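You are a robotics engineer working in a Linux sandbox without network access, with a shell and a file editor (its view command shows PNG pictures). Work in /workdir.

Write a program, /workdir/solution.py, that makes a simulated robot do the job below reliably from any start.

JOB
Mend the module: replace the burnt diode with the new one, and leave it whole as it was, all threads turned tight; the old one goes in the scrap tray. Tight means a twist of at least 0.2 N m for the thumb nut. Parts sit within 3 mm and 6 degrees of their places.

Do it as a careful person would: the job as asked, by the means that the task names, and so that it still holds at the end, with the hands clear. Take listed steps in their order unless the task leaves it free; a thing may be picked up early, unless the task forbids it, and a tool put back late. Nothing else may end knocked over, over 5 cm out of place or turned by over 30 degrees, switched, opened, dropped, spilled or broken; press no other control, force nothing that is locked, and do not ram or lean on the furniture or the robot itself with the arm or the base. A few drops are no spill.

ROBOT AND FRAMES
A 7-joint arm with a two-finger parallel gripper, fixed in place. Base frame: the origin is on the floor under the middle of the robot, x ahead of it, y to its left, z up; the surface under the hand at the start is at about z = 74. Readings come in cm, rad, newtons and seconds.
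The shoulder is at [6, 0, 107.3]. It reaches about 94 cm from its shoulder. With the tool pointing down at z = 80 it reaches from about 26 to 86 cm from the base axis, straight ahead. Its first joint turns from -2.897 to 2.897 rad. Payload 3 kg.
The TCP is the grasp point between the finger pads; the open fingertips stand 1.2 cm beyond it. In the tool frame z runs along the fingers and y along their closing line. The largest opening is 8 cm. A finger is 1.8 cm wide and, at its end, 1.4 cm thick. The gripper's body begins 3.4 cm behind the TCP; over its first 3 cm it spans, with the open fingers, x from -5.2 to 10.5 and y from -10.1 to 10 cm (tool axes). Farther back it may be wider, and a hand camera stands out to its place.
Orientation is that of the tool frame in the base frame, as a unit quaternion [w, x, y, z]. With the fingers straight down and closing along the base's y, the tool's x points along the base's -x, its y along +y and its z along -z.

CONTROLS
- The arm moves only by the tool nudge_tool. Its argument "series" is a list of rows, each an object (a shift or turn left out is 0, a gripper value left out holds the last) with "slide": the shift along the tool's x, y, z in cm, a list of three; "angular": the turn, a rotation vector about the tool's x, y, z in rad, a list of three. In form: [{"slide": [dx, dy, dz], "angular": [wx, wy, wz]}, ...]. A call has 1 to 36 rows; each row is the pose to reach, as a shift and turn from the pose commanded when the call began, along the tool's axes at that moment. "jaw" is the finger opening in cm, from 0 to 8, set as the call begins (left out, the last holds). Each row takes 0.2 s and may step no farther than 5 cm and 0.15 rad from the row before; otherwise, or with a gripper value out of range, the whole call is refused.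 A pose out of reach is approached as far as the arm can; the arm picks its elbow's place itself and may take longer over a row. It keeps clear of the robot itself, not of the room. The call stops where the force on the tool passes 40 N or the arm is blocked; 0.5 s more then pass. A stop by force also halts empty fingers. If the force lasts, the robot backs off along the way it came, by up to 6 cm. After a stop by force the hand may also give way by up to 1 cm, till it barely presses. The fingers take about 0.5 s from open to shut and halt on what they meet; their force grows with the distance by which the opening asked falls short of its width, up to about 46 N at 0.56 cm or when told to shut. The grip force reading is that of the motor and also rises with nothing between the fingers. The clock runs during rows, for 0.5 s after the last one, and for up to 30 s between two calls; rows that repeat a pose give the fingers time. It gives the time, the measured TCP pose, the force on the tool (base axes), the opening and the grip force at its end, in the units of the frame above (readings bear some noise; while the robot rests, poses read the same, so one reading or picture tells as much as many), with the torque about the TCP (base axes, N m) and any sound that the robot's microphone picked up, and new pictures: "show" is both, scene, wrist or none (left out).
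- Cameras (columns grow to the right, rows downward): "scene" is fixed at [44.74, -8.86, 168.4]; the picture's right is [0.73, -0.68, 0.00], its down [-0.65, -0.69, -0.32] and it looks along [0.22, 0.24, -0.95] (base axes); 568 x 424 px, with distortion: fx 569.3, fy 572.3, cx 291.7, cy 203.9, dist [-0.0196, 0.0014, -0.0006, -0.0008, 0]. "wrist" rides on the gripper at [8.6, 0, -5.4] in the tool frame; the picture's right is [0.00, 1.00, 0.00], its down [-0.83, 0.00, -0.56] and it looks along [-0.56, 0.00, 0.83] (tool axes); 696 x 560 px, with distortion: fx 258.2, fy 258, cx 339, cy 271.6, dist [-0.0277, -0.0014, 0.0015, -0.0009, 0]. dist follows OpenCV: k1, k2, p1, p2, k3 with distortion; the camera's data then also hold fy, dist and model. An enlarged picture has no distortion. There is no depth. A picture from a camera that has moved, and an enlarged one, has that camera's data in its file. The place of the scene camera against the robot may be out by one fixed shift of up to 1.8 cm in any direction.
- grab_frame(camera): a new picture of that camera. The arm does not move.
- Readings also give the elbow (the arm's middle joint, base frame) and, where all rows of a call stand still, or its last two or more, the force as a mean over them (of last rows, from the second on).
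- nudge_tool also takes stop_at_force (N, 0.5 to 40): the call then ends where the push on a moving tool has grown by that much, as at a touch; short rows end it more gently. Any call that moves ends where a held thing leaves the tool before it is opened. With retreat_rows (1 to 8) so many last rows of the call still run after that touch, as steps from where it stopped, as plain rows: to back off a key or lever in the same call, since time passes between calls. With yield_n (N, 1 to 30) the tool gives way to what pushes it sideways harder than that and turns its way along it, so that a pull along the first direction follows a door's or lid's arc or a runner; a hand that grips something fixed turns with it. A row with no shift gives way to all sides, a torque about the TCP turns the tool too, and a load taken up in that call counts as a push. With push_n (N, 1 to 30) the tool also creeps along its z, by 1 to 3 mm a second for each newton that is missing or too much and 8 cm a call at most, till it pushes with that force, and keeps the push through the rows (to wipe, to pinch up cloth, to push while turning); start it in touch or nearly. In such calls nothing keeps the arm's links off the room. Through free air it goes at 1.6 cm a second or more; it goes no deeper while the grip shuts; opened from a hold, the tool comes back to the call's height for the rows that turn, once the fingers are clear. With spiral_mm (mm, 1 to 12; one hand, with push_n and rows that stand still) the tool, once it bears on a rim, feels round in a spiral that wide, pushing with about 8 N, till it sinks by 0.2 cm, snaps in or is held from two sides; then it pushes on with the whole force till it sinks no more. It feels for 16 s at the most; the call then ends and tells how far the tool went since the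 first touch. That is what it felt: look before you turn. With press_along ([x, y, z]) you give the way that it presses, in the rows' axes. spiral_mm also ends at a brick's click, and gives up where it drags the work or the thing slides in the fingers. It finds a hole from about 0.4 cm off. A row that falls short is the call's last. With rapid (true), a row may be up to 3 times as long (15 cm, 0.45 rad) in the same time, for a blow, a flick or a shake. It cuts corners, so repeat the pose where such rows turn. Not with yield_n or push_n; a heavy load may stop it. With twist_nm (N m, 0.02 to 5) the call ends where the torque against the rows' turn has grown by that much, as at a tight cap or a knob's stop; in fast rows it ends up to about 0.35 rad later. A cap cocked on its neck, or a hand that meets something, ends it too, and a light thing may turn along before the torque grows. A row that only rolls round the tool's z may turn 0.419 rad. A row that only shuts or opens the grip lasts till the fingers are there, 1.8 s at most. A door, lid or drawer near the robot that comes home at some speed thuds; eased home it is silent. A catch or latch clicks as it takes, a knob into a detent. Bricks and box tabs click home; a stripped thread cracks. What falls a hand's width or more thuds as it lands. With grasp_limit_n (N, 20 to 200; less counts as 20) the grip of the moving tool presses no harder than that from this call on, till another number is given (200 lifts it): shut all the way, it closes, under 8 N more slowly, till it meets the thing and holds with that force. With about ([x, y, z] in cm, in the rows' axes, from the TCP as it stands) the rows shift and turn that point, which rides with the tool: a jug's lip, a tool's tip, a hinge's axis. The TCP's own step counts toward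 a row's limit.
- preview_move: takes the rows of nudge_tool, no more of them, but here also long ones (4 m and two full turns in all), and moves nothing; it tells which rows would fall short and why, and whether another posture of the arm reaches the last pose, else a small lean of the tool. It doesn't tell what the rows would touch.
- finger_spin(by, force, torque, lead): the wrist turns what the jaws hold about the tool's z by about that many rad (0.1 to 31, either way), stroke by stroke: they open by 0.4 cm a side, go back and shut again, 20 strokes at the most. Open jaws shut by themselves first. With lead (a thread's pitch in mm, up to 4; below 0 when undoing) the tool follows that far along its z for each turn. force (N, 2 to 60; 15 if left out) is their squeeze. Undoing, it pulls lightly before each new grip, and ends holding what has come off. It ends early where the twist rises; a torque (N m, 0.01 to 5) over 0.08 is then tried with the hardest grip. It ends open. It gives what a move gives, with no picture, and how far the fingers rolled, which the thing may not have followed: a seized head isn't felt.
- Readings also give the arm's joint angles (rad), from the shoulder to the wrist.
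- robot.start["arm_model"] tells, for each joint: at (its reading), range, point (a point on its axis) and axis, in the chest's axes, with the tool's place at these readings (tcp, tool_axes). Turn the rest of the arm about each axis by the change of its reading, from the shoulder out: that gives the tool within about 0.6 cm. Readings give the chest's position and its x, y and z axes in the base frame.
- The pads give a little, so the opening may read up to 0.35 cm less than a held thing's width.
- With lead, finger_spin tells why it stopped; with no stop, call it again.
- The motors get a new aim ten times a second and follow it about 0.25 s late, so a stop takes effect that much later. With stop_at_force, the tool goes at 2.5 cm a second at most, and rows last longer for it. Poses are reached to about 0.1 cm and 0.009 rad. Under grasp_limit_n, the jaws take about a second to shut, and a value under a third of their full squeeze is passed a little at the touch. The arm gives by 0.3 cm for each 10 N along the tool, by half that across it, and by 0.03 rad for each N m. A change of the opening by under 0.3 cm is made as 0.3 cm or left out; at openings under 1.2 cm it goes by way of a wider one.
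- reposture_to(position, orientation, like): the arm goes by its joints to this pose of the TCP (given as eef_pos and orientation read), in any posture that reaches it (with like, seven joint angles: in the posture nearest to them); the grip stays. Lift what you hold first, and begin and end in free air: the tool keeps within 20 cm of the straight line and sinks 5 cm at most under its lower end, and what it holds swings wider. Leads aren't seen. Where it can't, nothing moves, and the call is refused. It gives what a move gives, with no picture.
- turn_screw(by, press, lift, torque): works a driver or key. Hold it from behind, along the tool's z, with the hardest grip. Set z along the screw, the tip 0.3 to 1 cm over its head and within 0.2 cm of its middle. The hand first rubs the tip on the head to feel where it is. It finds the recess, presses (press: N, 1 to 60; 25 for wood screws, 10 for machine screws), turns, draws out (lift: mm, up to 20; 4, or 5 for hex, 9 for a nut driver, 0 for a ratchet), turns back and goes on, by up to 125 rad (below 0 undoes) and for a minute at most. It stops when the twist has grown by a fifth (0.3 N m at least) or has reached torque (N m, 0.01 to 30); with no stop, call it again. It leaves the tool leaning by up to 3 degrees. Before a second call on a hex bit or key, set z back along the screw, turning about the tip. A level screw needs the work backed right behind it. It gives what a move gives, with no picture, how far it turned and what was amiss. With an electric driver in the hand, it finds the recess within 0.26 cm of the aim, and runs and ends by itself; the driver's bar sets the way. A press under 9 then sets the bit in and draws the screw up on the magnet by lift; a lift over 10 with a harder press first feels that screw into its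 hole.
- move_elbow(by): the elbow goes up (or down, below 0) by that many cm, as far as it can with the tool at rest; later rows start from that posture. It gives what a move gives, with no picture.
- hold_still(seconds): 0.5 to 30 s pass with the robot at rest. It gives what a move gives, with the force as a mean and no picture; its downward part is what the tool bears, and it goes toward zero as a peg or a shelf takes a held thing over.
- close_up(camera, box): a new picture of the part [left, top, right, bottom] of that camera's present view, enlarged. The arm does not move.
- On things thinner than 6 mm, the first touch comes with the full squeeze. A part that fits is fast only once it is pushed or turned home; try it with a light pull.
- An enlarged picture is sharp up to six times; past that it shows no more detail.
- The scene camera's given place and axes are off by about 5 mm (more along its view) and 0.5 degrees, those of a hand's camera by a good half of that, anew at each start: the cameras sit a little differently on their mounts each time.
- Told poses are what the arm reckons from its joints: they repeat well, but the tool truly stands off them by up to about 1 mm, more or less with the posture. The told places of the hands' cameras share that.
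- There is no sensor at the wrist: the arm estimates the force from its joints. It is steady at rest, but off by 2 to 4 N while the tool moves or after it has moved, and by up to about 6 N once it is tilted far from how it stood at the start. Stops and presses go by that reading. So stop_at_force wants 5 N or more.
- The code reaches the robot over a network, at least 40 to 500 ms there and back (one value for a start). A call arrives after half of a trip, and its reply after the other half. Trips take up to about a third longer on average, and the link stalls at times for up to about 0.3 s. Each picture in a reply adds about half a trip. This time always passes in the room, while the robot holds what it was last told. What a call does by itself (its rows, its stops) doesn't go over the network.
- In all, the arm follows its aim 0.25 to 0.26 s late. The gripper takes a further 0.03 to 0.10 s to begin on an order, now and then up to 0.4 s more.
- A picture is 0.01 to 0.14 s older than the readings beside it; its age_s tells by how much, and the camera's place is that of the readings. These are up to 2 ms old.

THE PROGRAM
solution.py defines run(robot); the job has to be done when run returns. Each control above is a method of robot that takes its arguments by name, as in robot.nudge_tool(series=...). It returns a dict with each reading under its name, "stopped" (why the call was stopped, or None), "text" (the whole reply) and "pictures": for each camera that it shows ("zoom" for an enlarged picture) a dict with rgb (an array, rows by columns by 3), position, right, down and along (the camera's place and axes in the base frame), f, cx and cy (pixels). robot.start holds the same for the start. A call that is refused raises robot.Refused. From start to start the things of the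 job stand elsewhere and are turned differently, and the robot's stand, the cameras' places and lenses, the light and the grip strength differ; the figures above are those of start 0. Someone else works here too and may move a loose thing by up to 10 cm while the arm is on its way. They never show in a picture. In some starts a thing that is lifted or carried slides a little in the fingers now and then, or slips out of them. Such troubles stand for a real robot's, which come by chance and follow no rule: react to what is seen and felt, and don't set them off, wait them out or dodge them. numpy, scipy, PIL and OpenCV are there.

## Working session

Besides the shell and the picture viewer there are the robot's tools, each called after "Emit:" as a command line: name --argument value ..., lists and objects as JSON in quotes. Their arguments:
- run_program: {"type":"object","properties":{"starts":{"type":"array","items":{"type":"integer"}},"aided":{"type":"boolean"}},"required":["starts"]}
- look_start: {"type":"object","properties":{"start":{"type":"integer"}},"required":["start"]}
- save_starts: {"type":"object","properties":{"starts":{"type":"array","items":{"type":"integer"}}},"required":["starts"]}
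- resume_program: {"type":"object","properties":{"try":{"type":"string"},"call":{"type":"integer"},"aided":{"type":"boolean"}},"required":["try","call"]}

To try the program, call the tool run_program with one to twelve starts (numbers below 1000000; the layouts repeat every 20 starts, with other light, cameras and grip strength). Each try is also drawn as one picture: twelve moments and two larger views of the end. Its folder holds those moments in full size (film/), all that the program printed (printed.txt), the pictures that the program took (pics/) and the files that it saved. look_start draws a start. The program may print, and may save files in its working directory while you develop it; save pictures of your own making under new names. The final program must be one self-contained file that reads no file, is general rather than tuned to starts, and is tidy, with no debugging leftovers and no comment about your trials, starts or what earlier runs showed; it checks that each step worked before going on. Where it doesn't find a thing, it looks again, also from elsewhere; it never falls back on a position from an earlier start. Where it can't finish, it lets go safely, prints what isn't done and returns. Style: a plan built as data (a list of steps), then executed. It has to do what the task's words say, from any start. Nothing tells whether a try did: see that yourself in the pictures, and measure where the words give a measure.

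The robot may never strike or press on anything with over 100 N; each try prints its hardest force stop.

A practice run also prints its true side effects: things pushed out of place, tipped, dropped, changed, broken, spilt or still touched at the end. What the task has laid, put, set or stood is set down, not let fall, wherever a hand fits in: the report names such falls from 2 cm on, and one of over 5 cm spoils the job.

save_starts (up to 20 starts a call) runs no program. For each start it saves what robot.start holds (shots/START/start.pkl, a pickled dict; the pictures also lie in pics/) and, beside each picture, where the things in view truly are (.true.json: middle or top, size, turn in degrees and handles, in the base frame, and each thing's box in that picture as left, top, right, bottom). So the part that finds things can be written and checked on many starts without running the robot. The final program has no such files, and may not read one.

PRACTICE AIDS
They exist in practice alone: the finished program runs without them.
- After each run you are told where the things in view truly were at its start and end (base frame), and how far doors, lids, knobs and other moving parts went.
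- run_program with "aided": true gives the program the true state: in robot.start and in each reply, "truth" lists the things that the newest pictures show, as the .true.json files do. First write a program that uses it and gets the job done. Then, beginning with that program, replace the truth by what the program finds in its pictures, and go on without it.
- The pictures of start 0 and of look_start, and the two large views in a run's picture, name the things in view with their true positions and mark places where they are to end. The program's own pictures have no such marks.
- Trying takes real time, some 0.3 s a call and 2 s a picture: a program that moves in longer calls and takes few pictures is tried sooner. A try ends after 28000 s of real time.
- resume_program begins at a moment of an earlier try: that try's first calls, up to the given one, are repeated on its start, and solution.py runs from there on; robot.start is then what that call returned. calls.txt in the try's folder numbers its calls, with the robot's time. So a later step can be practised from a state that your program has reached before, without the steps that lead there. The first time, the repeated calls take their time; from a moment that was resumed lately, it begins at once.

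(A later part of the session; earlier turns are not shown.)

```bash
cd /workdir && cat src/c_vision.py
```

```text
# ---------------------------------------------------------------------------------------------
# Pictures
# ---------------------------------------------------------------------------------------------


def soft_step(values, middle, width):
    return np.tanh((values - middle) / width)


def guess_white(rgb):
    """How white paper may look in a picture, from the tint of its bright, nearly grey parts."""
    pixels = cv2.blur(rgb.astype(np.float32), (5, 5))[::4, ::4].reshape(-1, 3) + 1
    tint = pixels / pixels[:, 1:2]
    grey = (np.abs(np.log(tint[:, 0] / tint[:, 2]) - 0.05) < 0.25) & (pixels.max(1) < 250)
    if grey.sum() < 50:
        return np.full(3, 190.0)
    return 190.0 * np.median(tint[grey & (pixels[:, 1] >= np.median(pixels[grey, 1]))], axis=0)


class View:
    """A picture with its camera. Hiders are (pose, box) pairs that stand before the lens."""

    def __init__(self, picture, white=175.0, mounting=np.eye(4), hiders=()):
        self.picture = picture
        self.rgb = (picture["rgb"] * (175.0 / white)).astype(np.float32)
        self.size = np.array(self.rgb.shape[1::-1])
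        self.told = np.eye(4)
        axes = np.column_stack([picture[name] for name in ("right", "down", "along")])
        self.told[:3, :3] = Rotation.from_matrix(axes).as_matrix()
        self.told[:3, 3] = picture["position"]
        self.camera = self.told @ mounting
        self.focal = np.array([picture["f"], picture.get("fy", picture["f"])])
        self.centre = np.array([picture["cx"], picture["cy"]])
        self.distortion = picture.get("dist", np.zeros(5))
        self.hiders = list(hiders)
        self._colours = None

    @property
    def eye(self):
        return self.camera[:3, 3]

    def pixels(self, local):
        """Pixels of points given in the camera's frame."""
        flat = np.clip(local[..., :2] / np.maximum(local[..., 2:], 1e-3), -2.0, 2.0)
        x, y = flat[..., 0], flat[..., 1]
        k1, k2, p1, p2 = self.distortion[:4]
        r2 = x * x + y * y
        radial = 1 + k1 * r2 + k2 * r2 * r2
        bent = np.stack([x * radial + 2 * p1 * x * y + p2 * (r2 + 2 * x * x),
                         y * radial + p1 * (r2 + 2 * y * y) + 2 * p2 * x * y], -1)
        return bent * self.focal + self.centre

    def project(self, points):
        return self.pixels(placed(inverse(self.camera), points))

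    def holds(self, pixels, border=0):
        return ((pixels >= border) & (pixels <= self.size - 1 - border)).all(-1)

    def on_level(self, pixel, z):
        """Where the ray through a pixel meets a level plane, or None."""
        matrix = np.array([[self.focal[0], 0, self.centre[0]], [0, self.focal[1], self.centre[1]], [0, 0, 1]])
        flat = cv2.undistortPoints(np.array([[pixel]], float), matrix, np.array(self.distortion, float))
        ray = self.camera[:3, :3] @ (*flat[0, 0], 1.0)
        return self.eye + ray * (z - self.eye[2]) / ray[2] if ray[2] < -0.2 else None

    def scale_at(self, point):
        """Pixels for each cm at a point."""
        return self.focal[0] / max(placed(inverse(self.camera), point)[2], 1.0)

    def hidden(self, points, hiders=()):
        """Which points lie behind a box."""
        result = np.zeros(len(points), bool)
        for frame, box in [*self.hiders, *hiders]:
            back = inverse(frame)
            start = placed(back, points)
            ray = placed(back, self.eye) - start
            ray = ray / length(ray, axis=1, keepdims=True) + 1e-9
            crossings = (box[:, None] + np.array([0.03, -0.03])[:, None, None] - start) / ray
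            result |= crossings.max(0).min(1) > np.maximum(crossings.min(0).max(1), 0.05)
        return result

    def uncovered(self):
        """1 for the pixels that no hider covers, else 0."""
        mask = np.ones(self.rgb.shape[:2], np.uint8)
        for frame, box in self.hiders:
            local = placed(inverse(self.camera) @ frame, lattice(*np.linspace(*box, 5).T))
            if (local[:, 2] > 0.5).sum() > 2:
                pixels = self.pixels(local[local[:, 2] > 0.5])
                cv2.fillConvexPoly(mask, cv2.convexHull(np.rint(pixels).astype(np.int32)), 0)
        return mask

    def colour(self, name):
        """How well each pixel suits a colour, from -1 to 1; 0 where it is covered."""
        if self._colours is None:
            smooth = cv2.GaussianBlur(self.rgb, (0, 0), 0.9)
            red, green, blue = np.moveaxis(np.log(smooth + 6), -1, 0)
            level = smooth.max(-1)
            warmth, yellowness = red - blue, 2 * green - red - blue
            neutral = soft_step(0.2, np.abs(warmth), 0.06)
            gold = np.minimum(soft_step(warmth, 0.8, 0.12), soft_step(yellowness, 0.25, 0.1))
            dark = np.min([soft_step(76, level, 12), -gold, soft_step(0.45, warmth * (level / 50) ** 2, 0.1)], 0)
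            burnt = np.minimum(soft_step(red - green, 0.33, 0.06), soft_step(0.1, yellowness, 0.1))
            colours = {
                "gold": gold,
                "not gold": -gold,
                "table": np.min([soft_step(warmth, 0.25, 0.06), -gold, -dark], 0),
                "pale": np.minimum(neutral, soft_step(level, 85, 15)),
                "metal": np.minimum(neutral, soft_step(level, 30, 8)),
                "stripe": np.minimum(soft_step(0.35, np.abs(warmth), 0.08), soft_step(level, 55, 12)),
                "dark": dark,
                "blue": np.minimum(soft_step(-warmth, 0.55, 0.12), soft_step(level, 60, 12)),
                "burnt": burnt,
                "scorched": np.maximum(burnt, dark),
            }
            mask = self.uncovered()
            self._colours = {key: value * mask for key, value in colours.items()}
        return self._colours[name]

    def colour_at(self, name, pixels):
        """The same at given pixels; 0 outside the picture."""
        column, row = np.moveaxis(np.clip(np.rint(pixels).astype(int), 0, self.size - 1), -1, 0)
        return self.colour(name)[row, column] * self.holds(pixels)


# ---------------------------------------------------------------------------------------------
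# Fitting a shape's edges to pictures
# ---------------------------------------------------------------------------------------------


class EdgeScan:
    """The edges that a picture shows on short lines across a shape's visible edges."""

    def __init__(self, view, shape, local, reach, hiders):
        frame = view.camera @ local
        world = placed(frame, shape.points)
        sight = view.eye - world
        sight /= length(sight, axis=1, keepdims=True)
        facing = np.einsum("nkj,nj->nk", shape.normals @ frame[:3, :3].T, sight).max(1)
        shown = np.where(shape.rounded, facing < 0.16 * length(np.cross(sight, frame[:3, 2]), axis=1), facing > 0.08)
        pixels = view.pixels(placed(local, shape.points))
        along = view.pixels(placed(local, shape.points + 0.02 * shape.directions)) - pixels
        self.scale = view.focal[0] / np.maximum(placed(local, shape.points)[:, 2], 1.0)
        keep = shown & view.holds(pixels, 5) & (length(along, axis=1) > 0.004 * self.scale)
        keep[keep] = ~view.hidden(world[keep], [*hiders, *((frame, box) for box in shape.boxes)])
        self.view, self.points, self.start = view, shape.points[keep], pixels[keep]
        self.scale = float(np.median(self.scale[keep])) if keep.any() else 1.0
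        along = along[keep] / length(along[keep], axis=1, keepdims=True)
        self.across = along[:, ::-1] * (1, -1)
        self.half = int(np.clip(reach * self.scale, 6, 160)) + 4
        self.strength = self.position = np.zeros((0, 2 * self.half + 1))
        if keep.any():
            self._read(along)

    def _read(self, along):
        steps = np.arange(-self.half, self.half + 1)
        lines = self.start[:, None] + steps[None, :, None] * self.across[:, None]
        profile = np.mean([cv2.remap(self.view.rgb, (lines + side * along[:, None]).astype(np.float32), None,
                                     cv2.INTER_LINEAR, borderMode=cv2.BORDER_REPLICATE)
                           for side in np.linspace(-3, 3, 5)], 0)
        slope = length(ndimage.gaussian_filter1d(profile, 1.1, axis=1, order=1), axis=2)
        contrast = slope / (ndimage.uniform_filter1d(profile.mean(2), 9, axis=1) + 25)
        before, after = np.roll(slope, 1, 1), np.roll(slope, -1, 1)
        peak = (slope >= before) & (slope > after) & (contrast > 0.022)
        self.strength = np.where(peak, contrast ** 2 / (contrast ** 2 + 0.05 ** 2), 0.0)
        self.position = steps + 0.5 * (before - after) / np.minimum(before - 2 * slope + after, -1e-6)

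    def offsets(self, local):
        """How far across its line each sample falls with the shape at this pose, in pixels."""
        return ((self.view.pixels(placed(local, self.points)) - self.start) * self.across).sum(1)

    def blurred(self, width):
        """Edge strength along each line, each edge spread over a width given in cm."""
        spread = max(width * self.scale, 1.2)
        steps = np.arange(-int(2 * spread), int(2 * spread) + 1)
        fall = -(steps / spread)[None] ** 2 / 2
        return np.exp(ndimage.grey_dilation(np.log(self.strength + 1e-3), structure=fall))

    def nearest(self, offsets, width):
        """For each sample, the miss to the edge that suits it best, and the weight of that match."""
        misses = np.where(self.strength > 0, self.position - offsets[:, None], 1e3)
        weights = self.strength / (1 + (misses / max(width * self.scale, 1.0)) ** 2) ** 2
        best = (np.arange(len(offsets)), weights.argmax(1))
        return misses[best], weights[best]


def fit_edges(sightings, spread, hiders=()):
    """Find the numbers that lay the shapes' edges on the pictures' edges.

    A sighting is (view, shape, placing); placing(numbers) is the shape's pose in the camera's frame.
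    Each number starts at 0 and may be out by about its spread. Gives the numbers and the share of
    the visible edges that were found.
    """
    spread = np.array(spread, float)
    free = np.flatnonzero(spread)
    numbers = np.zeros(len(spread))

    def scanned(reach):
        scans = [(EdgeScan(view, shape, placing(numbers), reach, hiders), placing)
                 for view, shape, placing in sightings]
        return [(scan, placing) for scan, placing in scans if len(scan.points)]

    def slopes(scan, placing):
        here = scan.offsets(placing(numbers))
        steps = np.diag(spread)[free] * 1e-3
        return here, np.column_stack([(scan.offsets(placing(numbers + step)) - here) * 1e3 for step in steps])

    def doubt(scans):
        return max(np.percentile(length(slopes(*pair)[1], axis=1), 80) / pair[0].scale for pair in scans)

    scans = scanned(0.1)
    if sum(len(scan.points) for scan, _ in scans) < 12:
        return numbers, 0.0
    reach = doubt(scans)
    scans = scanned(2.2 * reach)
    numbers[free] = spread[free] * best_match([(scan, slopes(scan, placing)[1]) for scan, placing in scans], reach)
    share = 0.0
    for width in (0.08, 0.04, 0.025):
        scans = scanned(4 * width)
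        for _ in range(4 if scans else 0):
            stiffness, pull, found = np.eye(len(free)), -numbers[free] / spread[free], []
            for scan, placing in scans:
                here, slope = slopes(scan, placing)
                misses, weights = scan.nearest(here, width)
                found.append(weights > 0.12)
                weighted = slope.T * weights / max(width * scan.scale, 1.0) ** 2
                stiffness += weighted @ slope
                pull += weighted @ misses
            numbers[free] += spread[free] * np.linalg.solve(stiffness, pull)
            share = np.concatenate(found).mean()
    return numbers, share


def best_match(scans, reach):
    """Search, from coarse to fine, for the change (in spreads) that puts the most samples on edges."""
    random = np.random.default_rng(0)
    count = scans[0][1].shape[1]
    trials = random.uniform(-1.3, 1.3, (4000, count))
    for step in 0.25 * 0.55 ** np.arange(6):
        score = -(trials ** 2).sum(1) * 0.01 * sum(len(slope) for _, slope in scans) / count
        for scan, slope in scans:
            every = max(1, len(slope) // 250)
            strength = scan.blurred(max(step * reach * 0.6, 0.02))[::every]
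            columns = np.clip(np.rint(trials @ slope[::every].T).astype(int) + scan.half, 0, 2 * scan.half)
            score += every * strength[np.arange(len(strength)), columns].sum(1)
        best = trials[np.argsort(-score)[:40]]
        trials = np.vstack([best, np.repeat(best, 40, 0) + random.normal(0, step * 0.6, (1600, count))])
    return best[0]


def fit_pose(views, shape, guess, spread, hiders=(), pivot=None):
    """The pose near a guess at which a shape suits the pictures, and the share of edges found.

    The spread is of shifts along and turns about the axes of the pivot: level ones if none is given.
    """
    pivot = shift(*guess[:3, 3]) if pivot is None else pivot
    rest = inverse(pivot) @ guess
    sightings = [(view, shape, lambda numbers, base=inverse(view.camera) @ pivot: nudged(base, numbers) @ rest)
                 for view in views]
    numbers, share = fit_edges(sightings, spread, hiders)
    return nudged(pivot, numbers) @ rest, share


# ---------------------------------------------------------------------------------------------
# Searching by colour
# ---------------------------------------------------------------------------------------------


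def blobs(view, kind, z):
    """Where on a level plane the picture has spots of a kind's colour and size."""
    mask = cv2.morphologyEx((view.colour(kind.colour) > 0.01).astype(np.uint8), cv2.MORPH_CLOSE, np.ones((2, 2)))
    _, _, stats, centres = cv2.connectedComponentsWithStats(mask)
    spots = []
    for count, centre in zip(stats[1:, cv2.CC_STAT_AREA], centres[1:]):
        point = view.on_level(centre, z) if count >= 10 else None
        if point is not None:
            local = placed(inverse(view.camera), point)
            area = count / view.scale_at(point) ** 2 * local[2] / length(local)
            if kind.area[0] <= area <= kind.area[1]:
                spots.append(point)
    return spots


def colour_score(views, shape, frames):
    """For each of many poses, how well the shape's colours suit the pictures, from -1 to 1."""
    turns, origins = frames[:, :3, :3], frames[:, None, :3, 3]
    total, weight = 0.0, 1e-6
    for view in views:
        for colour, points, normal, area in shape.patches:
            world = points @ turns.transpose(0, 2, 1) + origins
            sight = view.eye - world.mean(1)
            shown = area * np.maximum((turns @ normal * sight).sum(1) / length(sight, axis=1), 0)
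            if shown.any():
                total += shown * view.colour_at(colour, view.project(world)).sum(1)
                weight += shown * len(points)
    return total / weight


def level_poses(places):
    """Level poses from rows of x, y, z and yaw."""
    frames = np.tile(np.eye(4), (len(places), 1, 1))
    cos, sin = np.cos(places[:, 3]), np.sin(places[:, 3])
    frames[:, 0, 0], frames[:, 0, 1], frames[:, 1, 0], frames[:, 1, 1] = cos, -sin, sin, cos
    frames[:, :3, 3] = places[:, :3]
    return frames


def search_colours(views, shape, place, spread, lying=np.eye(4), trials=1000):
    """The best level pose within a spread of a place (both x, y, z, yaw), and its score."""
    random = np.random.default_rng(0)
    spread = np.array(spread, float)
    places = place + random.uniform(-1, 1, (trials, 4)) * spread
    for step in 0.15 * 0.5 ** np.arange(5):
        scores = colour_score(views, shape, level_poses(places) @ lying)
        best = places[np.argsort(-scores)[:10]]
        places = np.vstack([best, np.repeat(best, 15, 0) + random.normal(0, step, (150, 4)) * spread])
    return level_poses(best[:1])[0] @ lying, scores.max()
```

```bash
cd /workdir && cat src/d_arm.py src/e_bench.py
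```

```text
# ---------------------------------------------------------------------------------------------
# The arm. A stance is a tool pose as six numbers: position, heading (where the wrist camera
# faces, seen from above) and lean (a turn about the base's x and y).
# ---------------------------------------------------------------------------------------------

SHOULDER = np.array([6.0, 0.0, 107.3])
UPPER_ARM, FOREARM, WRIST_ASIDE, WRIST_BEHIND = 32.6, 39.3, 8.8, 20.7
LEAST_BEND, ROLL_MIDDLE, ROLL_PLAY = -0.3, -0.785, 2.55
DOWNWARD = np.diag([-1.0, 1.0, -1.0, 1.0])
TOUCH = 6.0


class Trouble(Exception):
    """Something did not go as it should."""


def tool_at(stance):
    return pose(stance[:3], (*stance[4:], 0)) @ spin(stance[3]) @ DOWNWARD


def stance_of(tool):
    lean = np.cross(-UP, tool[:3, 2]) / np.sinc(lean_of(tool) / np.pi)
    return np.array([*tool[:3, 3], yaw_of(pose(turn=-lean) @ tool @ DOWNWARD), *lean[:2]])


def lean_of(tools):
    return np.arccos(np.clip(-tools[..., 2, 2], -1, 1))


def bearing(point):
    return np.arctan2(point[1] - SHOULDER[1], point[0] - SHOULDER[0])


def posture(tools):
    """For tool poses: the distance from shoulder to wrist, the wrist's bend, its roll from mid-range."""
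    out = tools[..., :3, 3] - WRIST_BEHIND * tools[..., :3, 2] - SHOULDER
    x, y, z = np.einsum("...ij,...i->j...", tools[..., :3, :3], out)
    aside = np.hypot(x, y) - WRIST_ASIDE
    stretch = np.hypot(aside, z)
    at_wrist = np.arccos(np.clip((stretch ** 2 + FOREARM ** 2 - UPPER_ARM ** 2) / (2 * stretch * FOREARM), -1, 1))
    return stretch, np.arctan2(aside, z) - at_wrist, wrapped(np.arctan2(y, -x) - ROLL_MIDDLE)


def reachable(tools):
    stretch, bend, roll = posture(tools)
    return (stretch > 30) & (stretch < UPPER_ARM + FOREARM - 1) & (bend > LEAST_BEND) & (np.abs(roll) < ROLL_PLAY)


def upright_tool(position, roll):
    """The tool pointing straight down, with the last joint so far from mid-range."""
    return tool_at([*position, bearing(position) - ROLL_MIDDLE - roll, 0, 0])


def finger_boxes(opening):
    parts = ((1.8, 0.0, 1.4, -1.2, 1.2), (2.0, 0.3, 2.4, -2.4, -1.2), (2.2, 0.0, 3.6, -3.7, -2.4))
    return [block(wide, outer - inner, back, front, y=side * (opening + inner + outer) / 2)
            for wide, inner, outer, back, front in parts for side in (-1, 1)]


PALM = block(6.6, 20.2, -12, -3.5)
HAND_BOXES = [PALM, block(10.4, 14, -12, -4.5), block(7.7, 9, -12, -3.5, x=3.85), block(4, 9, -12, -4.4, x=7),
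              block(4, 9, -12, -5.6, x=8.6)]
HAND_POINTS = np.vstack([surface(box, 3.0) for box in (*HAND_BOXES, block(13, 13, -32, -12))]
                        + [surface(box * (1, 1, 0) + (0, 0, box[1, 2]), 1.2) for box in HAND_BOXES])


def hand_points(opening):
    return np.vstack([HAND_POINTS, *(surface(box, 0.8) for box in finger_boxes(opening))])


def eased(stances, step):
    """Tool poses, one for each row, that run along a line of stances and start and end gently."""
    changes = np.diff(stances, axis=0)
    rows = np.maximum(length(changes[:, :3], axis=1) / step,
                      (np.abs(changes[:, 3]) + length(changes[:, 4:], axis=1)) / 0.14)
    marks = np.concatenate([[0], np.cumsum(rows + 1e-6)])
    count = int(np.ceil(min(marks[-1] + 2, 3 * marks[-1])))
    paces = np.minimum(np.minimum(np.arange(1, count + 1), np.arange(count, 0, -1)), 3)
    times = np.cumsum(paces) / paces.sum() * marks[-1]
    return [tool_at(stance) for stance in np.transpose([np.interp(times, marks, numbers) for numbers in stances.T])]


class Arm:
    """Moves the tool to absolute poses and keeps the latest readings."""

    def __init__(self, robot):
        self.robot = robot
        self.carrying = False
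        self._read(robot.start)
        self.aim = self.frame

    def _read(self, reply):
        w, x, y, z = reply["orientation"]
        self.frame = pose(reply["eef_pos"], Rotation.from_quat((x, y, z, w)).as_rotvec())
        self.opening = reply["grip_width"]
        self.roll = reply["joint angles"][6] - ROLL_MIDDLE

    def _order(self, control, **arguments):
        reply = control(**arguments)
        self._read(reply)
        if reply["stopped"] or gap(self.aim, self.frame)[0] > 0.8 or gap(self.aim, self.frame)[1] > 0.08:
            self.aim = self.frame
        if self.carrying and self.opening < 0.5:
            self.carrying = False
            raise Trouble("it slipped out of the fingers")
        return reply

    def _send(self, steps, **options):
        """One call with rows given as (shift, turn) from the commanded pose."""
        self.aim = self.aim @ pose(*steps[-1])
        series = [{"slide": list(map(float, slide)), "angular": list(map(float, turn))} for slide, turn in steps]
        return self._order(self.robot.nudge_tool, series=series, **options)

    def follow(self, tools, **options):
        """Run through tool poses. Tells whether the last one was reached without a stop."""
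        while tools:
            steps = [(step[:3, 3], turn_of(step)) for step in inverse(self.aim) @ tools[:36]]
            steps = list(itertools.takewhile(lambda step: length(step[1]) < 2.9, steps))
            self._send(steps, **options)
            if self.aim is self.frame:
                return False
            tools = tools[len(steps):]
        return True

    def line_to(self, target):
        """The stances here and at a target, with the turn between them inside the last joint's range."""
        start, end = stance_of(self.aim), stance_of(target)
        turn = wrapped(bearing(end) - bearing(start)) - (posture(target)[2] - self.roll)
        end[3] = start[3] + turn + wrapped(end[3] - start[3] - turn)
        return np.array([start, end])

    def move(self, target, step=2.0, **options):
        if not self.follow(eased(self.line_to(target), step), **options):
            raise Trouble("the arm was held up")

    def rise(self, height, step=1.5):
        self.move(shift(z=height) @ self.aim, step)

    def settle(self, target):
        """Move to a pose, then take out what the readings show to be left."""
        for _ in range(3):
            self.follow(eased(self.line_to(target), 1.5) + [target])
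            distance, angle = gap(self.frame, target)
            if distance < 0.06 and angle < 0.01:
                return
            self.aim = self.frame

    def feel_down(self, target, beyond=0.0):
        """Sink to a pose, and so far beyond it, until something is touched. Tells whether it was."""
        near, end = shift(z=0.6) @ target, shift(z=-beyond) @ target
        high = self.aim[2, 3] > near[2, 3]
        quick = eased(self.line_to(near), 0.5) if high else []
        first = stance_of(near if high else self.aim)
        last = stance_of(end)
        last[3] = first[3] + wrapped(last[3] - first[3])
        return not self.follow(quick + eased(np.array([first, last]), 0.2), stop_at_force=TOUCH)

    def press_down(self, force):
        """Push straight down, feeling round for a way in if there is none."""
        along = (-self.frame[2, :3]).tolist()
        reply = self._order(self.robot.nudge_tool, series=[{}] * 10, push_n=force, spiral_mm=3, press_along=along)
        self.aim = self.frame
        return reply

    def set_jaw(self, opening):
        self.carrying = False
        self._send([(np.zeros(3), np.zeros(3))] * 2, jaw=opening)

    def stroke(self, angle, advance, opening, **options):
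        """Set the fingers, then roll about the tool's z while advancing along it."""
        count = int(np.ceil(abs(angle) / 0.4))
        shares = np.arange(count + 1) / count
        return self._send([((0, 0, advance * share), (0, 0, angle * share)) for share in shares],
                          jaw=opening, **options)

    def spin_fingers(self, **arguments):
        reply = self._order(self.robot.finger_spin, **arguments)
        self.aim = self.frame
        return reply


# ---------------------------------------------------------------------------------------------
# What is where, and where the hand has room
# ---------------------------------------------------------------------------------------------

GRIP_DEPTH = 0.8
HOVER = 4.0


@dataclass(eq=False)
class Thing:
    name: str
    kind: Kind
    base: object = None                         # what it moves with: the module, the arm or nothing
    local: np.ndarray = None                    # its pose on that base, as last known
    known: bool = False
    seat: np.ndarray = None                     # the pose on the module at which it belongs

    @property
    def frame(self):
        return self.local if self.base is None else self.base.frame @ self.local

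    @property
    def middle(self):
        return placed(self.frame, (0, 0, self.kind.middle))

    def put(self, frame, base=None):
        self.base, self.known = base, True
        self.local = frame if base is None else inverse(base.frame) @ frame

    def mount(self, module, seat):
        self.base, self.local, self.seat, self.known = module, seat, seat, True


@dataclass
class Places:
    """Poses at which a thing may be let go, and what speaks against each."""
    frames: np.ndarray
    costs: np.ndarray = 0.0
    most_lean: float = 1.0


class Relief:
    """The height of the table and of what stands on it, each thing grown sideways by a margin."""
    CELL, CELLS = 0.25, 960

    def __init__(self, things, margin=0.0):
        self.heights = np.full((self.CELLS, self.CELLS), TABLE, np.float32)
        solids = [(placed(thing.frame, corners(box))[:, 2].max(), placed(thing.frame, corners(grown(box, margin))))
                  for thing in things for box in thing.kind.solids or [thing.kind.bounds]]
        for top, points in sorted(solids, key=lambda solid: solid[0]):
            cv2.fillConvexPoly(self.heights, cv2.convexHull(self._cells(points)), top)

    def _cells(self, points):
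        return np.clip(points[..., :2] / self.CELL + (self.CELLS + 1) / 2, 0, self.CELLS - 1).astype(np.int32)

    def at(self, points):
        cells = self._cells(points)
        return self.heights[cells[..., 1], cells[..., 0]]

    def room(self, frames, points):
        """For each pose, how far the points that ride on it could sink before one touches."""
        rooms = [np.zeros(0)]
        for some in np.split(frames, range(200, len(frames), 200)):
            world = points @ some[:, :3, :3].transpose(0, 2, 1) + some[:, None, :3, 3]
            rooms.append((world[..., 2] - self.at(world)).min(1))
        return np.concatenate(rooms)


def holds_of(kind, leans):
    """Tool poses, in a thing's frame, at which the fingers shut on it."""
    return np.array([tool_at([0, 0, kind.middle, angle + side, 0, 0]) @ pose(turn=(0, lean, 0)) @ shift(z=-GRIP_DEPTH)
                     for angle, _ in kind.grips for side in (-np.pi / 2, np.pi / 2)
                     for lean in leans if abs(lean) <= kind.leans])


class Bench:
    def __init__(self, arm):
        kinds = {"module": MODULE, "lid": LID, "heat sink": SINK, "first nut": NUT, "second nut": NUT,
                 "new diode": DIODE, "burnt diode": BURNT_DIODE, "sound diode": DIODE, "other sound diode": DIODE,
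                 "scrap tray": TRAY, "holder": HOLDER, "leaflet": LEAFLET}
        self.arm = arm
        self.things = {name: Thing(name, kind) for name, kind in kinds.items()}
        self.module = self["module"]
        self.overviews = []

    def __getitem__(self, name):
        return self.things[name]

    @property
    def held(self):
        return next((thing for thing in self.things.values() if thing.base is self.arm), None)

    def standing(self, *but):
        """The things whose places are known, except these and what is in the hand."""
        return [thing for thing in self.things.values()
                if thing.known and thing.base is not self.arm and thing not in but]

    def mounted(self):
        return [thing for thing in self.standing() if thing.base is self.module]

    def assembly(self, *but):
        """The shape of the module with the parts that are on it."""
        parts = [(part.kind.shape, part.local) for part in self.mounted() if part not in but]
        return joined([(MODULE.shape, np.eye(4)), *parts])

    def room(self, tools, opening, margin):
        """How far the hand, with what it holds, could sink from each pose."""
        points = hand_points(opening)
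        if self.held:
            points = np.vstack([points, placed(self.held.local, surface(self.held.kind.bounds, 1.0))])
        return Relief(self.standing(), margin).room(np.array(tools), points)

    def travel(self, target, opening=8.0):
        """Go to a pose, over whatever stands on the way. An empty hand is opened so far meanwhile."""
        jaw = {} if self.held else {"jaw": opening}
        start, end = self.arm.line_to(target)
        stances = np.linspace(start, end, 60)
        room = self.room([tool_at(stance) for stance in stances], max([self.arm.opening, *jaw.values()]), margin=1.3)
        needed = stances[:, 2] + np.maximum(1.0 - room, 0)
        way = np.linspace(0, length((end - start)[:2]) + 10 * length((end - start)[3:]), len(stances))
        stances[:, 2] = (needed - 0.6 * np.abs(way[:, None] - way)).max(1)
        legs = [np.array([start, stances[0]]), stances, np.array([stances[-1], end])]
        rows = flat(eased(leg, 2.0 if self.held else 3.0) for leg in legs if length(leg[-1] - leg[0]) > 0.01)
        if not self.arm.follow(rows + [target], **jaw):
            raise Trouble("the arm was held up on its way")

    def lookout(self, point, height, heading):
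        """A pose from which the wrist camera has a point in view, facing as near a heading as it can."""
        choices = lattice(spaced(-np.pi, np.pi, 0.2), np.arange(0, 1.3 * height, 2), (0, 4, 8))
        tools = np.array([tool_at([*point + (height + higher) * UP, heading + turn, 0, 0]) @ shift(x=back)
                          for turn, back, higher in choices])
        costs = np.abs(choices) @ (1.0, 0.08, 0.1)
        fine = reachable(tools)
        fine[fine] = self.room(tools[fine].reshape(-1, 4, 4), 8, margin=1.5) > 1.5
        return tools[np.argmin(np.where(fine, costs, np.inf))] if fine.any() else None

    def effort(self, thing, frames, holds, most_lean=1.0):
        """How awkward each hold on a thing is at each of its poses; infinite where it can't be done."""
        tools = frames[:, None] @ holds
        lean = lean_of(tools)
        effort = 3 * lean + 0.1 * posture(tools)[2] ** 2
        fine = (lean < most_lean) & reachable(tools) & reachable(shift(z=HOVER) @ tools)
        points, others = hand_points(thing.kind.opening), self.standing(thing)
        fine[fine] = Relief(others, 0.25).room(tools[fine], points) > 0.08
        effort[fine] += 0.5 * (Relief(others, 1.0).room(tools[fine], points) < 0)
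        return np.where(fine, effort, np.inf)

    def plan_hold(self, thing, places=None):
        """The best hold on a thing where it lies, with an eye to where it is to go."""
        tools = thing.frame @ holds_of(thing.kind, np.radians(np.arange(-180, 180, 5)))
        tools = tools[(lean_of(tools) < 1.0) & (np.abs(tools[:, 2, 1]) < 0.4)]
        room = Relief(self.standing(thing), 0.25).room(tools, hand_points(thing.kind.opening))
        tools[:, 2, 3] += np.clip(0.2 - room, 0, 0.6)
        holds = inverse(thing.frame) @ tools
        costs = self.effort(thing, thing.frame[None], holds)[0] + np.maximum(0.2 - room, 0)
        holds, costs = holds[np.isfinite(costs)], costs[np.isfinite(costs)]
        if not len(holds):
            raise Trouble(f"the fingers can't get at the {thing.name}")
        if places is not None:
            onward = self._costs(thing, places, holds).min(0)
            if np.isinf(onward).all():
                onward = self._costs(thing, self.stopovers(thing, places), holds).min(0)
            costs += np.minimum(onward, 100)
        return holds[costs.argmin()]

    def _costs(self, thing, places, holds):
        return self.effort(thing, places.frames, holds, places.most_lean) + np.reshape(places.costs, (-1, 1))

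    def choose(self, thing, places):
        """The best of some places for the thing as it is held, or None."""
        costs = self._costs(thing, places, inverse(thing.local)[None])[:, 0]
        return places.frames[costs.argmin()] if np.isfinite(costs).any() else None

    def free_spots(self, thing, turn, near, count):
        """Level poses, so turned from the module's, where the table or the back sheet is bare."""
        spots = placed(self.module.frame, lattice(np.arange(-48, 49, 1.5), np.arange(-36, 37, 1.5), [0.0]))
        spots = spots[np.argsort(length((spots - near)[:, :2], axis=1))]
        yaw = yaw_of(self.module.frame) + turn
        around = spots[:, None] + placed(spin(yaw), face(grown(thing.kind.bounds, 2.4), 2, 0, 1.0) * (1, 1, 0))
        levels = Relief(self.standing(thing), 0.4).at(around)
        bare = np.max([view.colour_at("table", view.project(around)) for view in self.overviews], 0) > 0
        on_sheet = (np.abs(levels - TABLE - BACK_SHEET[1, 2]) < 0.01).all(1)
        free = on_sheet | ((levels == TABLE) & bare).all(1)
        for other in self.standing(thing):
            if other.base is None and other.kind is DIODE:
                free &= length((around - other.middle)[..., :2], axis=2).min(1) > 9
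        free &= length((spots - SHOULDER)[:, :2], axis=1) < 76
        return level_poses(np.column_stack([spots[:, :2], levels[:, 0], np.full(len(spots), yaw)])[free][:count])

    def parking(self, thing):
        """Places nearby at which a part can wait, upright if that can be done."""
        kind = thing.kind
        near = (thing.middle + 2 * placed(self.module.frame, (0, -3, 0))) / 3
        small = length(kind.bounds[1, :2]) < 3
        turns = np.arange(12) * np.pi / 6 if small else (0.0, np.pi)
        spots = np.vstack([self.free_spots(thing, turn, near, 15) for turn in ([0] if small else [0, np.pi / 2])])
        lies = [(spin(turn) @ kind.resting(rest), (1.5 if rest in kind.slants else 4.0) * length(rest))
                for turn in turns for rest in (*kind.rests, *kind.slants)]
        frames = np.array([spot @ lie for spot in spots for lie, _ in lies]).reshape(-1, 4, 4)
        costs = np.tile([cost for _, cost in lies], len(spots)) + 0.05 * length(frames[:, :3, 3] - near, axis=1)
        if not len(frames):
            raise Trouble(f"there is no free place for the {thing.name}")
        return Places(frames, costs)

    def stopovers(self, thing, places):
        """Places at which a part can be set down to be gripped anew for other places."""
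        parking = self.parking(thing)
        holds = holds_of(thing.kind, [0.0])
        onward = self._costs(thing, places, holds).min(0)
        upright = level_poses(np.column_stack([parking.frames[:, :3, 3], [yaw_of(frame) for frame in parking.frames]]))
        onward = (self.effort(thing, upright, holds) + onward).min(1)
        return Places(parking.frames, parking.costs + np.where(parking.frames[:, 2, 2] > 0.8, np.minimum(onward, 4), 4))
```

```bash
cd /workdir && cat src/f_eyes.py
```

```text
# ---------------------------------------------------------------------------------------------
# Looking for things
# ---------------------------------------------------------------------------------------------

ENOUGH_EDGES = 0.5
ENOUGH_COLOUR = 0.5


class Eyes:
    """Takes the camera to where it can see, and keeps the bench up to date with what it sees."""

    def __init__(self, robot, bench):
        self.robot, self.bench, self.arm, self.module = robot, bench, bench.arm, bench.module
        self.lens = View(robot.start["pictures"]["wrist"])
        self.on_tool = inverse(self.arm.frame) @ self.lens.told
        self.mounting = np.eye(4)
        self.white = {camera: guess_white(picture["rgb"]) for camera, picture in robot.start["pictures"].items()}

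    def _view(self, picture, but=None):
        hiders = [(self.arm.frame, box) for box in (PALM, *finger_boxes(self.arm.opening))]
        if self.bench.held not in (None, but):
            hiders.append((self.bench.held.frame, grown(self.bench.held.kind.bounds, 0.2)))
        return View(picture, self.white["wrist"], self.mounting, hiders)

    def scene(self):
        return View(self.robot.grab_frame(camera="scene")["pictures"]["scene"], self.white["scene"])

    def wide(self):
        return self._view(self.robot.grab_frame(camera="wrist")["pictures"]["wrist"])

    def close(self, points, but=None):
        """An enlarged wrist picture that takes in some points."""
        pixels = self.lens.pixels(placed(inverse(self.arm.frame @ self.on_tool @ self.mounting), points))
        low, high = (np.clip(pick(pixels, 0), 0, self.lens.size) for pick in (np.min, np.max))
        size = self.lens.size * np.clip(((high - low) / self.lens.size).max(), 1 / 6, 0.9)
        corner = np.clip((low + high - size) / 2, 0, self.lens.size - size)
        box = [int(value) for value in (*corner, *corner + size)]
        return self._view(self.robot.close_up(camera="wrist", box=box)["pictures"]["zoom"], but)

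    def close_to(self, thing, margin):
        return self.close(placed(thing.frame, corners(grown(thing.kind.bounds, margin))), thing)

    def hiders(self, *but):
        return [(thing.frame, box) for thing in self.bench.standing(*but) for box in thing.kind.shape.boxes]

    # ----- the module and its surroundings

    def _module_in(self, view):
        seeds = blobs(view, MODULE, TABLE + 3) + blobs(view, NUT, TABLE + 6)
        seeds = [seed for index, seed in enumerate(seeds) if length(seed - SHOULDER) < 105
                 and all(length((seed - other)[:2]) > 4 for other in seeds[:index])]
        found = [search_colours([view], MODULE.shape, (*seed[:2], TABLE, 0), (7, 7, 0, np.pi / 2)) for seed in seeds]
        return max(found, key=lambda pair: pair[1], default=(None, 0.0))

    def _set_module(self, frame):
        """Of the module's two like poses, take the one nearer its last, or else facing away from the robot."""
        ahead = frame[:3, 3] - SHOULDER if self.module.local is None else self.module.frame[:3, 1]
        self.module.put(frame if frame[:3, 1] @ ahead > 0 else frame @ spin(np.pi))

    def find_module(self):
        here = bearing(self.arm.frame[:3, 3])
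        for turn in (None, -0.7, 0.7, -1.3, 1.3, 0.0):
            if turn is not None:
                self.bench.travel(upright_tool(placed(spin(np.clip(here + turn, -2, 2)), (48, 0, TABLE + 32)), 0.8))
            frame, score = max(map(self._module_in, (self.scene(), self.wide())), key=lambda pair: pair[1])
            if score < ENOUGH_COLOUR + 0.05:
                continue
            self._set_module(frame)
            self.bench.travel(self.over_box(22, -np.pi / 2))
            view = self.wide()
            frame, score = search_colours([view], MODULE.shape, (*frame[:3, 3], yaw_of(frame)), (4, 4, 0, 0.15))
            self._set_module(frame)
            frame, share = fit_pose([view], self.bench.assembly(), self.module.frame, (1.5, 1.5, 0, 0, 0, 0.06))
            if score > ENOUGH_COLOUR and share > ENOUGH_EDGES / 2:
                self._set_module(frame)
                self._measure_white(view)
                return
        raise Trouble("the module is not to be seen")

    def _measure_white(self, view):
        pixels = view.project(placed(self.module.frame, MODULE.shape.patches[0][1]))
        column, row = np.rint(pixels[view.colour_at("pale", pixels) > 0]).astype(int).T
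        self.white["wrist"] = np.percentile(view.picture["rgb"][row, column], 70, axis=0)

    def over_box(self, height, turn=0.0):
        """Above the box, facing along it or turned from that."""
        point = placed(self.module.frame, (0, 0, height))
        tools = np.array([tool_at([*point, yaw_of(self.module.frame) + side, 0, 0]) for side in (0, np.pi)])
        return spin_about(point, turn) @ tools[np.abs(posture(tools)[2]).argmin()]

    def look_round(self):
        """Pictures from above the box in all directions: wide ones, and enlarged ones of the box."""
        wide, close = [], []
        for roll in np.linspace(2.3, -2.3, 4):
            self.bench.travel(upright_tool(placed(self.module.frame, (0, 0, 20)), roll))
            wide.append(self.wide())
            close.append(self.close(placed(self.module.frame, corners(grown(BOX_SPACE, 1.0)))))
        return wide, close

    def survey(self):
        """Find the module, learn from it how the wrist camera sits, and map what stands round it."""
        self.find_module()
        wide, close = self.look_round()
        lid = self.bench["lid"]
        seats = np.array([shift(z=LID_SEAT) @ spin(turn) for turn in (0, np.pi)])
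        lid.mount(self.module, seats[colour_score(close, LID.shape, self.module.frame @ seats).argmax()])
        for name, stud in zip(("first nut", "second nut"), STUDS):
            self.bench[name].mount(self.module, shift(stud, 0, NUT_SEAT))
        self.bench.travel(self.over_box(12))
        close.append(self.close(placed(self.module.frame, corners(BOX_SPACE))))
        shape, guess = self.bench.assembly(), self.module.frame
        numbers, share = fit_edges(
            [(view, shape, lambda n, told=view.told: inverse(nudged(told, n[:6])) @ nudged(guess, n[6:]))
             for view in close], (0.45, 0.45, 0.45, 0.009, 0.009, 0.009, 0.6, 0.6, 0, 0, 0, 0.025))
        if share < ENOUGH_EDGES:
            raise Trouble("the box does not look as a closed box should")
        self.mounting = nudged(np.eye(4), numbers)
        self.module.put(nudged(guess, numbers[6:]))
        self.map_table([View(view.picture, self.white["wrist"], self.mounting, view.hiders) for view in wide])

    def map_table(self, views):
        """Note the bare table and the large things in wide pictures, and where the new diode seems to be."""
        self.bench.overviews = views
        behind = (*placed(self.module.frame, (0, 24, 0)), yaw_of(self.module.frame))
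        frame, score = search_colours(views, LEAFLET.shape, behind, (18, 18, 0, 0.5), trials=5000)
        if score > ENOUGH_COLOUR / 2:
            self.bench["leaflet"].put(frame)
        for name in ("scrap tray", "holder"):
            self.spot_large(self.bench[name], views)
        diode = self.bench["new diode"]
        if diode.local is None:
            spots = flat(self.spots(diode, view) for view in views)
            votes = [sum(length(spot - other) < 1.5 for other in spots) + self._alone(spot, views) for spot in spots]
            if spots:
                diode.local = shift(*spots[np.argmax(votes)][:2], TABLE)

    def _alone(self, spot, views):
        """2 where there is table all round a spot, less where there is not."""
        around = spot * (1, 1, 0) + np.array([point for point, *_ in ring(2.5, TABLE, 16)])
        return 2 * np.max([view.colour_at("table", view.project(around)) for view in views], 0).mean()

    def spot_large(self, thing, views):
        """Find the tray or the holder in wide pictures by its colour. Tells whether it was found."""
        found = [search_colours([view], thing.kind.shape, (*spot[:2], TABLE, 0), (3, 3, 0, np.pi / 2))
                 for view in views for spot in self.spots(thing, view)]
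        frame, score = max(found, key=lambda pair: pair[1], default=(None, 0.0))
        if score > ENOUGH_COLOUR:
            thing.put(frame)
        return score > ENOUGH_COLOUR

    def spots(self, thing, view):
        """Points in reach where a picture has a thing's colour and no other thing accounts for it."""
        others = self.bench.standing(thing)
        relief, leaflet, spots = Relief(others), self.bench["leaflet"], []
        for spot in blobs(view, thing.kind, TABLE):
            ray = np.linspace(spot + (view.eye - spot) * 9 / (view.eye[2] - TABLE), spot, 91)
            spot = ray[np.argmax(ray[:, 2] < relief.at(ray) + max(thing.kind.middle, 0.1))]
            on_leaflet = leaflet.known and view.hidden(spot[None], [(leaflet.frame, box) for box in LEAFLET.solids])[0]
            taken = any(length((spot - other.middle)[:2]) < 1.6 for other in others if other.kind.grips)
            if length((spot - SHOULDER)[:2]) < 98 and not (on_leaflet or taken):
                spots.append(spot)
        return spots

    def inspect(self):
        """Look at the box from above and bring the module's pose up to date. Gives the picture."""
        for _ in range(4):
            before = self.module.frame
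            self.bench.travel(self.over_box(12))
            view = self.close(placed(before, corners(BOX_SPACE)))
            frame, share = fit_pose([view], self.bench.assembly(), before, (0.7, 0.7, 0, 0, 0, 0.05))
            if share < ENOUGH_EDGES:
                self.find_module()
                continue
            self.module.put(frame)
            if gap(before, frame)[0] < 0.5:
                return view
        raise Trouble("the box does not look as it should")

    def inspect_twice(self):
        """Pictures of the box from its end and from its side."""
        views = [self.inspect()]
        self.bench.travel(self.over_box(12, -np.pi / 2))
        return views + [self.close(placed(self.module.frame, corners(BOX_SPACE)))]

    def confirm_module(self):
        """With a part in the hand: see that the module still lies where it lay."""
        frame, share = fit_pose([self.wide()], self.bench.assembly(), self.module.frame, (1, 1, 0, 0, 0, 0.05))
        if share < ENOUGH_EDGES / 2 or gap(frame, self.module.frame)[0] > 0.5:
            self.find_module()
            raise Trouble("the module has moved")

    def read_sink(self):
        """Note the heat sink on its studs, once the lid is off."""
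        sink = self.bench["heat sink"]
        sink.mount(self.module, shift(z=SINK_SEAT))
        self.verify(sink)

    def read_diodes(self):
        """Tell the burnt diode from the sound ones, and which way their stripes point."""
        views = self.inspect_twice()
        seats = np.array([[shift(x, 0, DIODE_SEAT) @ spin(turn) for turn in (0, np.pi)] for x in SOCKETS])
        ways = colour_score(views, BURNT_DIODE.shape, self.module.frame @ seats.reshape(-1, 4, 4)).reshape(-1, 2)
        top = face(block(1.6, 1.1, 0, 2.7), 2, 1, 0.1)
        burns = np.array([np.mean([view.colour_at("burnt", view.project(placed(self.module.frame @ seat, top))) > 0
                                   for view in views]) for seat in seats[:, 0]])
        order = np.argsort(-burns)
        if burns[order[0]] < 2 * burns[order[1]] + 0.05:
            raise Trouble("no diode stands out as burnt")
        for name, socket in zip(("burnt diode", "sound diode", "other sound diode"), order):
            self.bench[name].mount(self.module, seats[socket, ways[socket].argmax()])
        self.bench["new diode"].seat = seats[order[0], ways[order[1:]].sum(0).argmax()]

    def verify(self, part):
        """See that a part sits on the module as it should."""
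        views = self.inspect_twice()
        turns = (0.05, 0.05, 0.0 if part.kind is NUT else 0.05)
        frame, share = fit_pose(views, part.kind.shape, part.frame, (0.3, 0.3, 0.6, *turns), self.hiders(part))
        distance, angle = gap(frame, self.module.frame @ part.seat)
        if share < ENOUGH_EDGES or distance > 0.25 or angle > 0.09:
            raise Trouble(f"the {part.name} does not sit right")

    # ----- loose things

    def check(self, thing):
        """From where the hand is, bring a loose thing's pose up to date. Tells whether it was seen."""
        view = self.close_to(thing, 1.0)
        turn = 0.0 if thing.kind is NUT and thing.frame[2, 2] > 0.9 else 0.7 / max(length(thing.kind.bounds[1]), 4)
        frame, share = fit_pose([view], thing.kind.shape, thing.frame, (0.7, 0.7, 0, 0, 0, turn),
                                self.hiders(thing), shift(*thing.middle))
        thing.known = share > ENOUGH_EDGES and colour_score([view], thing.kind.shape, frame[None])[0] > 0.3
        if thing.known:
            thing.put(frame)
        return thing.known

    def check_in_hand(self, thing):
        """Bring up to date how a thing sits in the fingers. Tells whether that could be seen."""
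        view = self.close_to(thing, 0.8)
        pivot = self.arm.frame @ shift(*placed(thing.local, (0, 0, thing.kind.middle)))
        spread = np.array([0.6, 0.1, 0.6, 0.0, 0.2, 0.0 if thing.kind is NUT else 0.04])
        fits = [fit_pose([view], thing.kind.shape, thing.frame, size * spread, pivot=pivot) for size in (0.12, 0.4, 1)]
        best = max(share for _, share in fits)
        frame, share = next(fit for fit in fits if fit[1] > best - 0.08)
        if share > ENOUGH_EDGES:
            thing.put(frame, self.arm)
        return share > ENOUGH_EDGES

    def _search_points(self, thing):
        """Where to look for a thing: where it was, where the scene camera shows its like, all round."""
        last = self.module.middle if thing.local is None else thing.middle
        if thing.local is not None:
            yield from [last] * 2
        yield from sorted(self.spots(thing, self.scene()), key=lambda spot: length(spot - last))[:3]
        around = placed(self.module.frame, lattice((-26, 0, 26), (-13, 13), [0.0]))
        yield from sorted(around, key=lambda point: length(point - last))

    def find(self, thing):
        """Search the table for a loose thing."""
        thing.known = False
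        for index, point in enumerate(self._search_points(thing)):
            point = np.array([*point[:2], TABLE])
            station = self.bench.lookout(point, 18, bearing(point) + (-0.5, 1.2)[index % 2])
            if station is None:
                continue
            self.bench.travel(station)
            view = self.wide()
            if not thing.kind.grips:
                if self.spot_large(thing, [view]):
                    return
                continue
            spots = sorted(self.spots(thing, view), key=lambda spot: length(spot - point))[:4]
            glimpses = [self._recognise(thing, [self._close_round(thing, spot)], spot) for spot in spots]
            for frame, quality in sorted(glimpses, key=lambda pair: -pair[1]):
                if quality > 0.8 * ENOUGH_EDGES and self._identify(thing, placed(frame, (0, 0, thing.kind.middle))):
                    return
        raise Trouble(f"the {thing.name} is not to be seen")

    def _close_round(self, thing, spot):
        return self.close(spot + corners(grown(np.zeros((2, 3)), length(thing.kind.bounds[1, :2]) + 1.3)))

    def _recognise(self, thing, views, spot):
        """The way of lying at a spot that suits the pictures best, and how well it does."""
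        kind, found = thing.kind, []
        level = float(Relief(self.bench.standing(thing)).at(spot))
        reach = 0.9 + 0.15 * length(kind.bounds[1, :2])
        for rest in kind.rests:
            frame, score = search_colours(views, kind.shape, (*spot[:2], level, 0), (reach, reach, 0, np.pi),
                                          kind.resting(rest))
            if score > 0.6 * ENOUGH_COLOUR:
                pivot = shift(*placed(frame, (0, 0, kind.middle)))
                spread = (0.4 * reach, 0.4 * reach, 0, 0, 0, 0.25 / reach ** 2)
                frame, share = fit_pose(views, kind.shape, frame, spread, self.hiders(thing), pivot)
                found.append((frame, 0.7 * share + 0.3 * colour_score(views, kind.shape, frame[None])[0]))
        return max(found, key=lambda pair: pair[1], default=(None, 0.0))

    def _identify(self, thing, spot):
        """Look closely at a spot from two sides. Tells whether the thing lies there."""
        views = []
        for turn in (-0.6, 0.9):
            station = self.bench.lookout(spot, 9, bearing(spot) + turn)
            if station is not None:
                self.bench.travel(station)
                views.append(self._close_round(thing, spot))
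        frame, quality = self._recognise(thing, views, spot) if views else (None, 0.0)
        if quality < ENOUGH_EDGES:
            return False
        last = frame if thing.local is None else thing.frame
        twins = thing.kind.twins if frame[2, 2] > 0.9 else [0.0]
        thing.put(min((frame @ spin(turn) for turn in twins), key=lambda twin: gap(twin, last)[1]))
        return True
```

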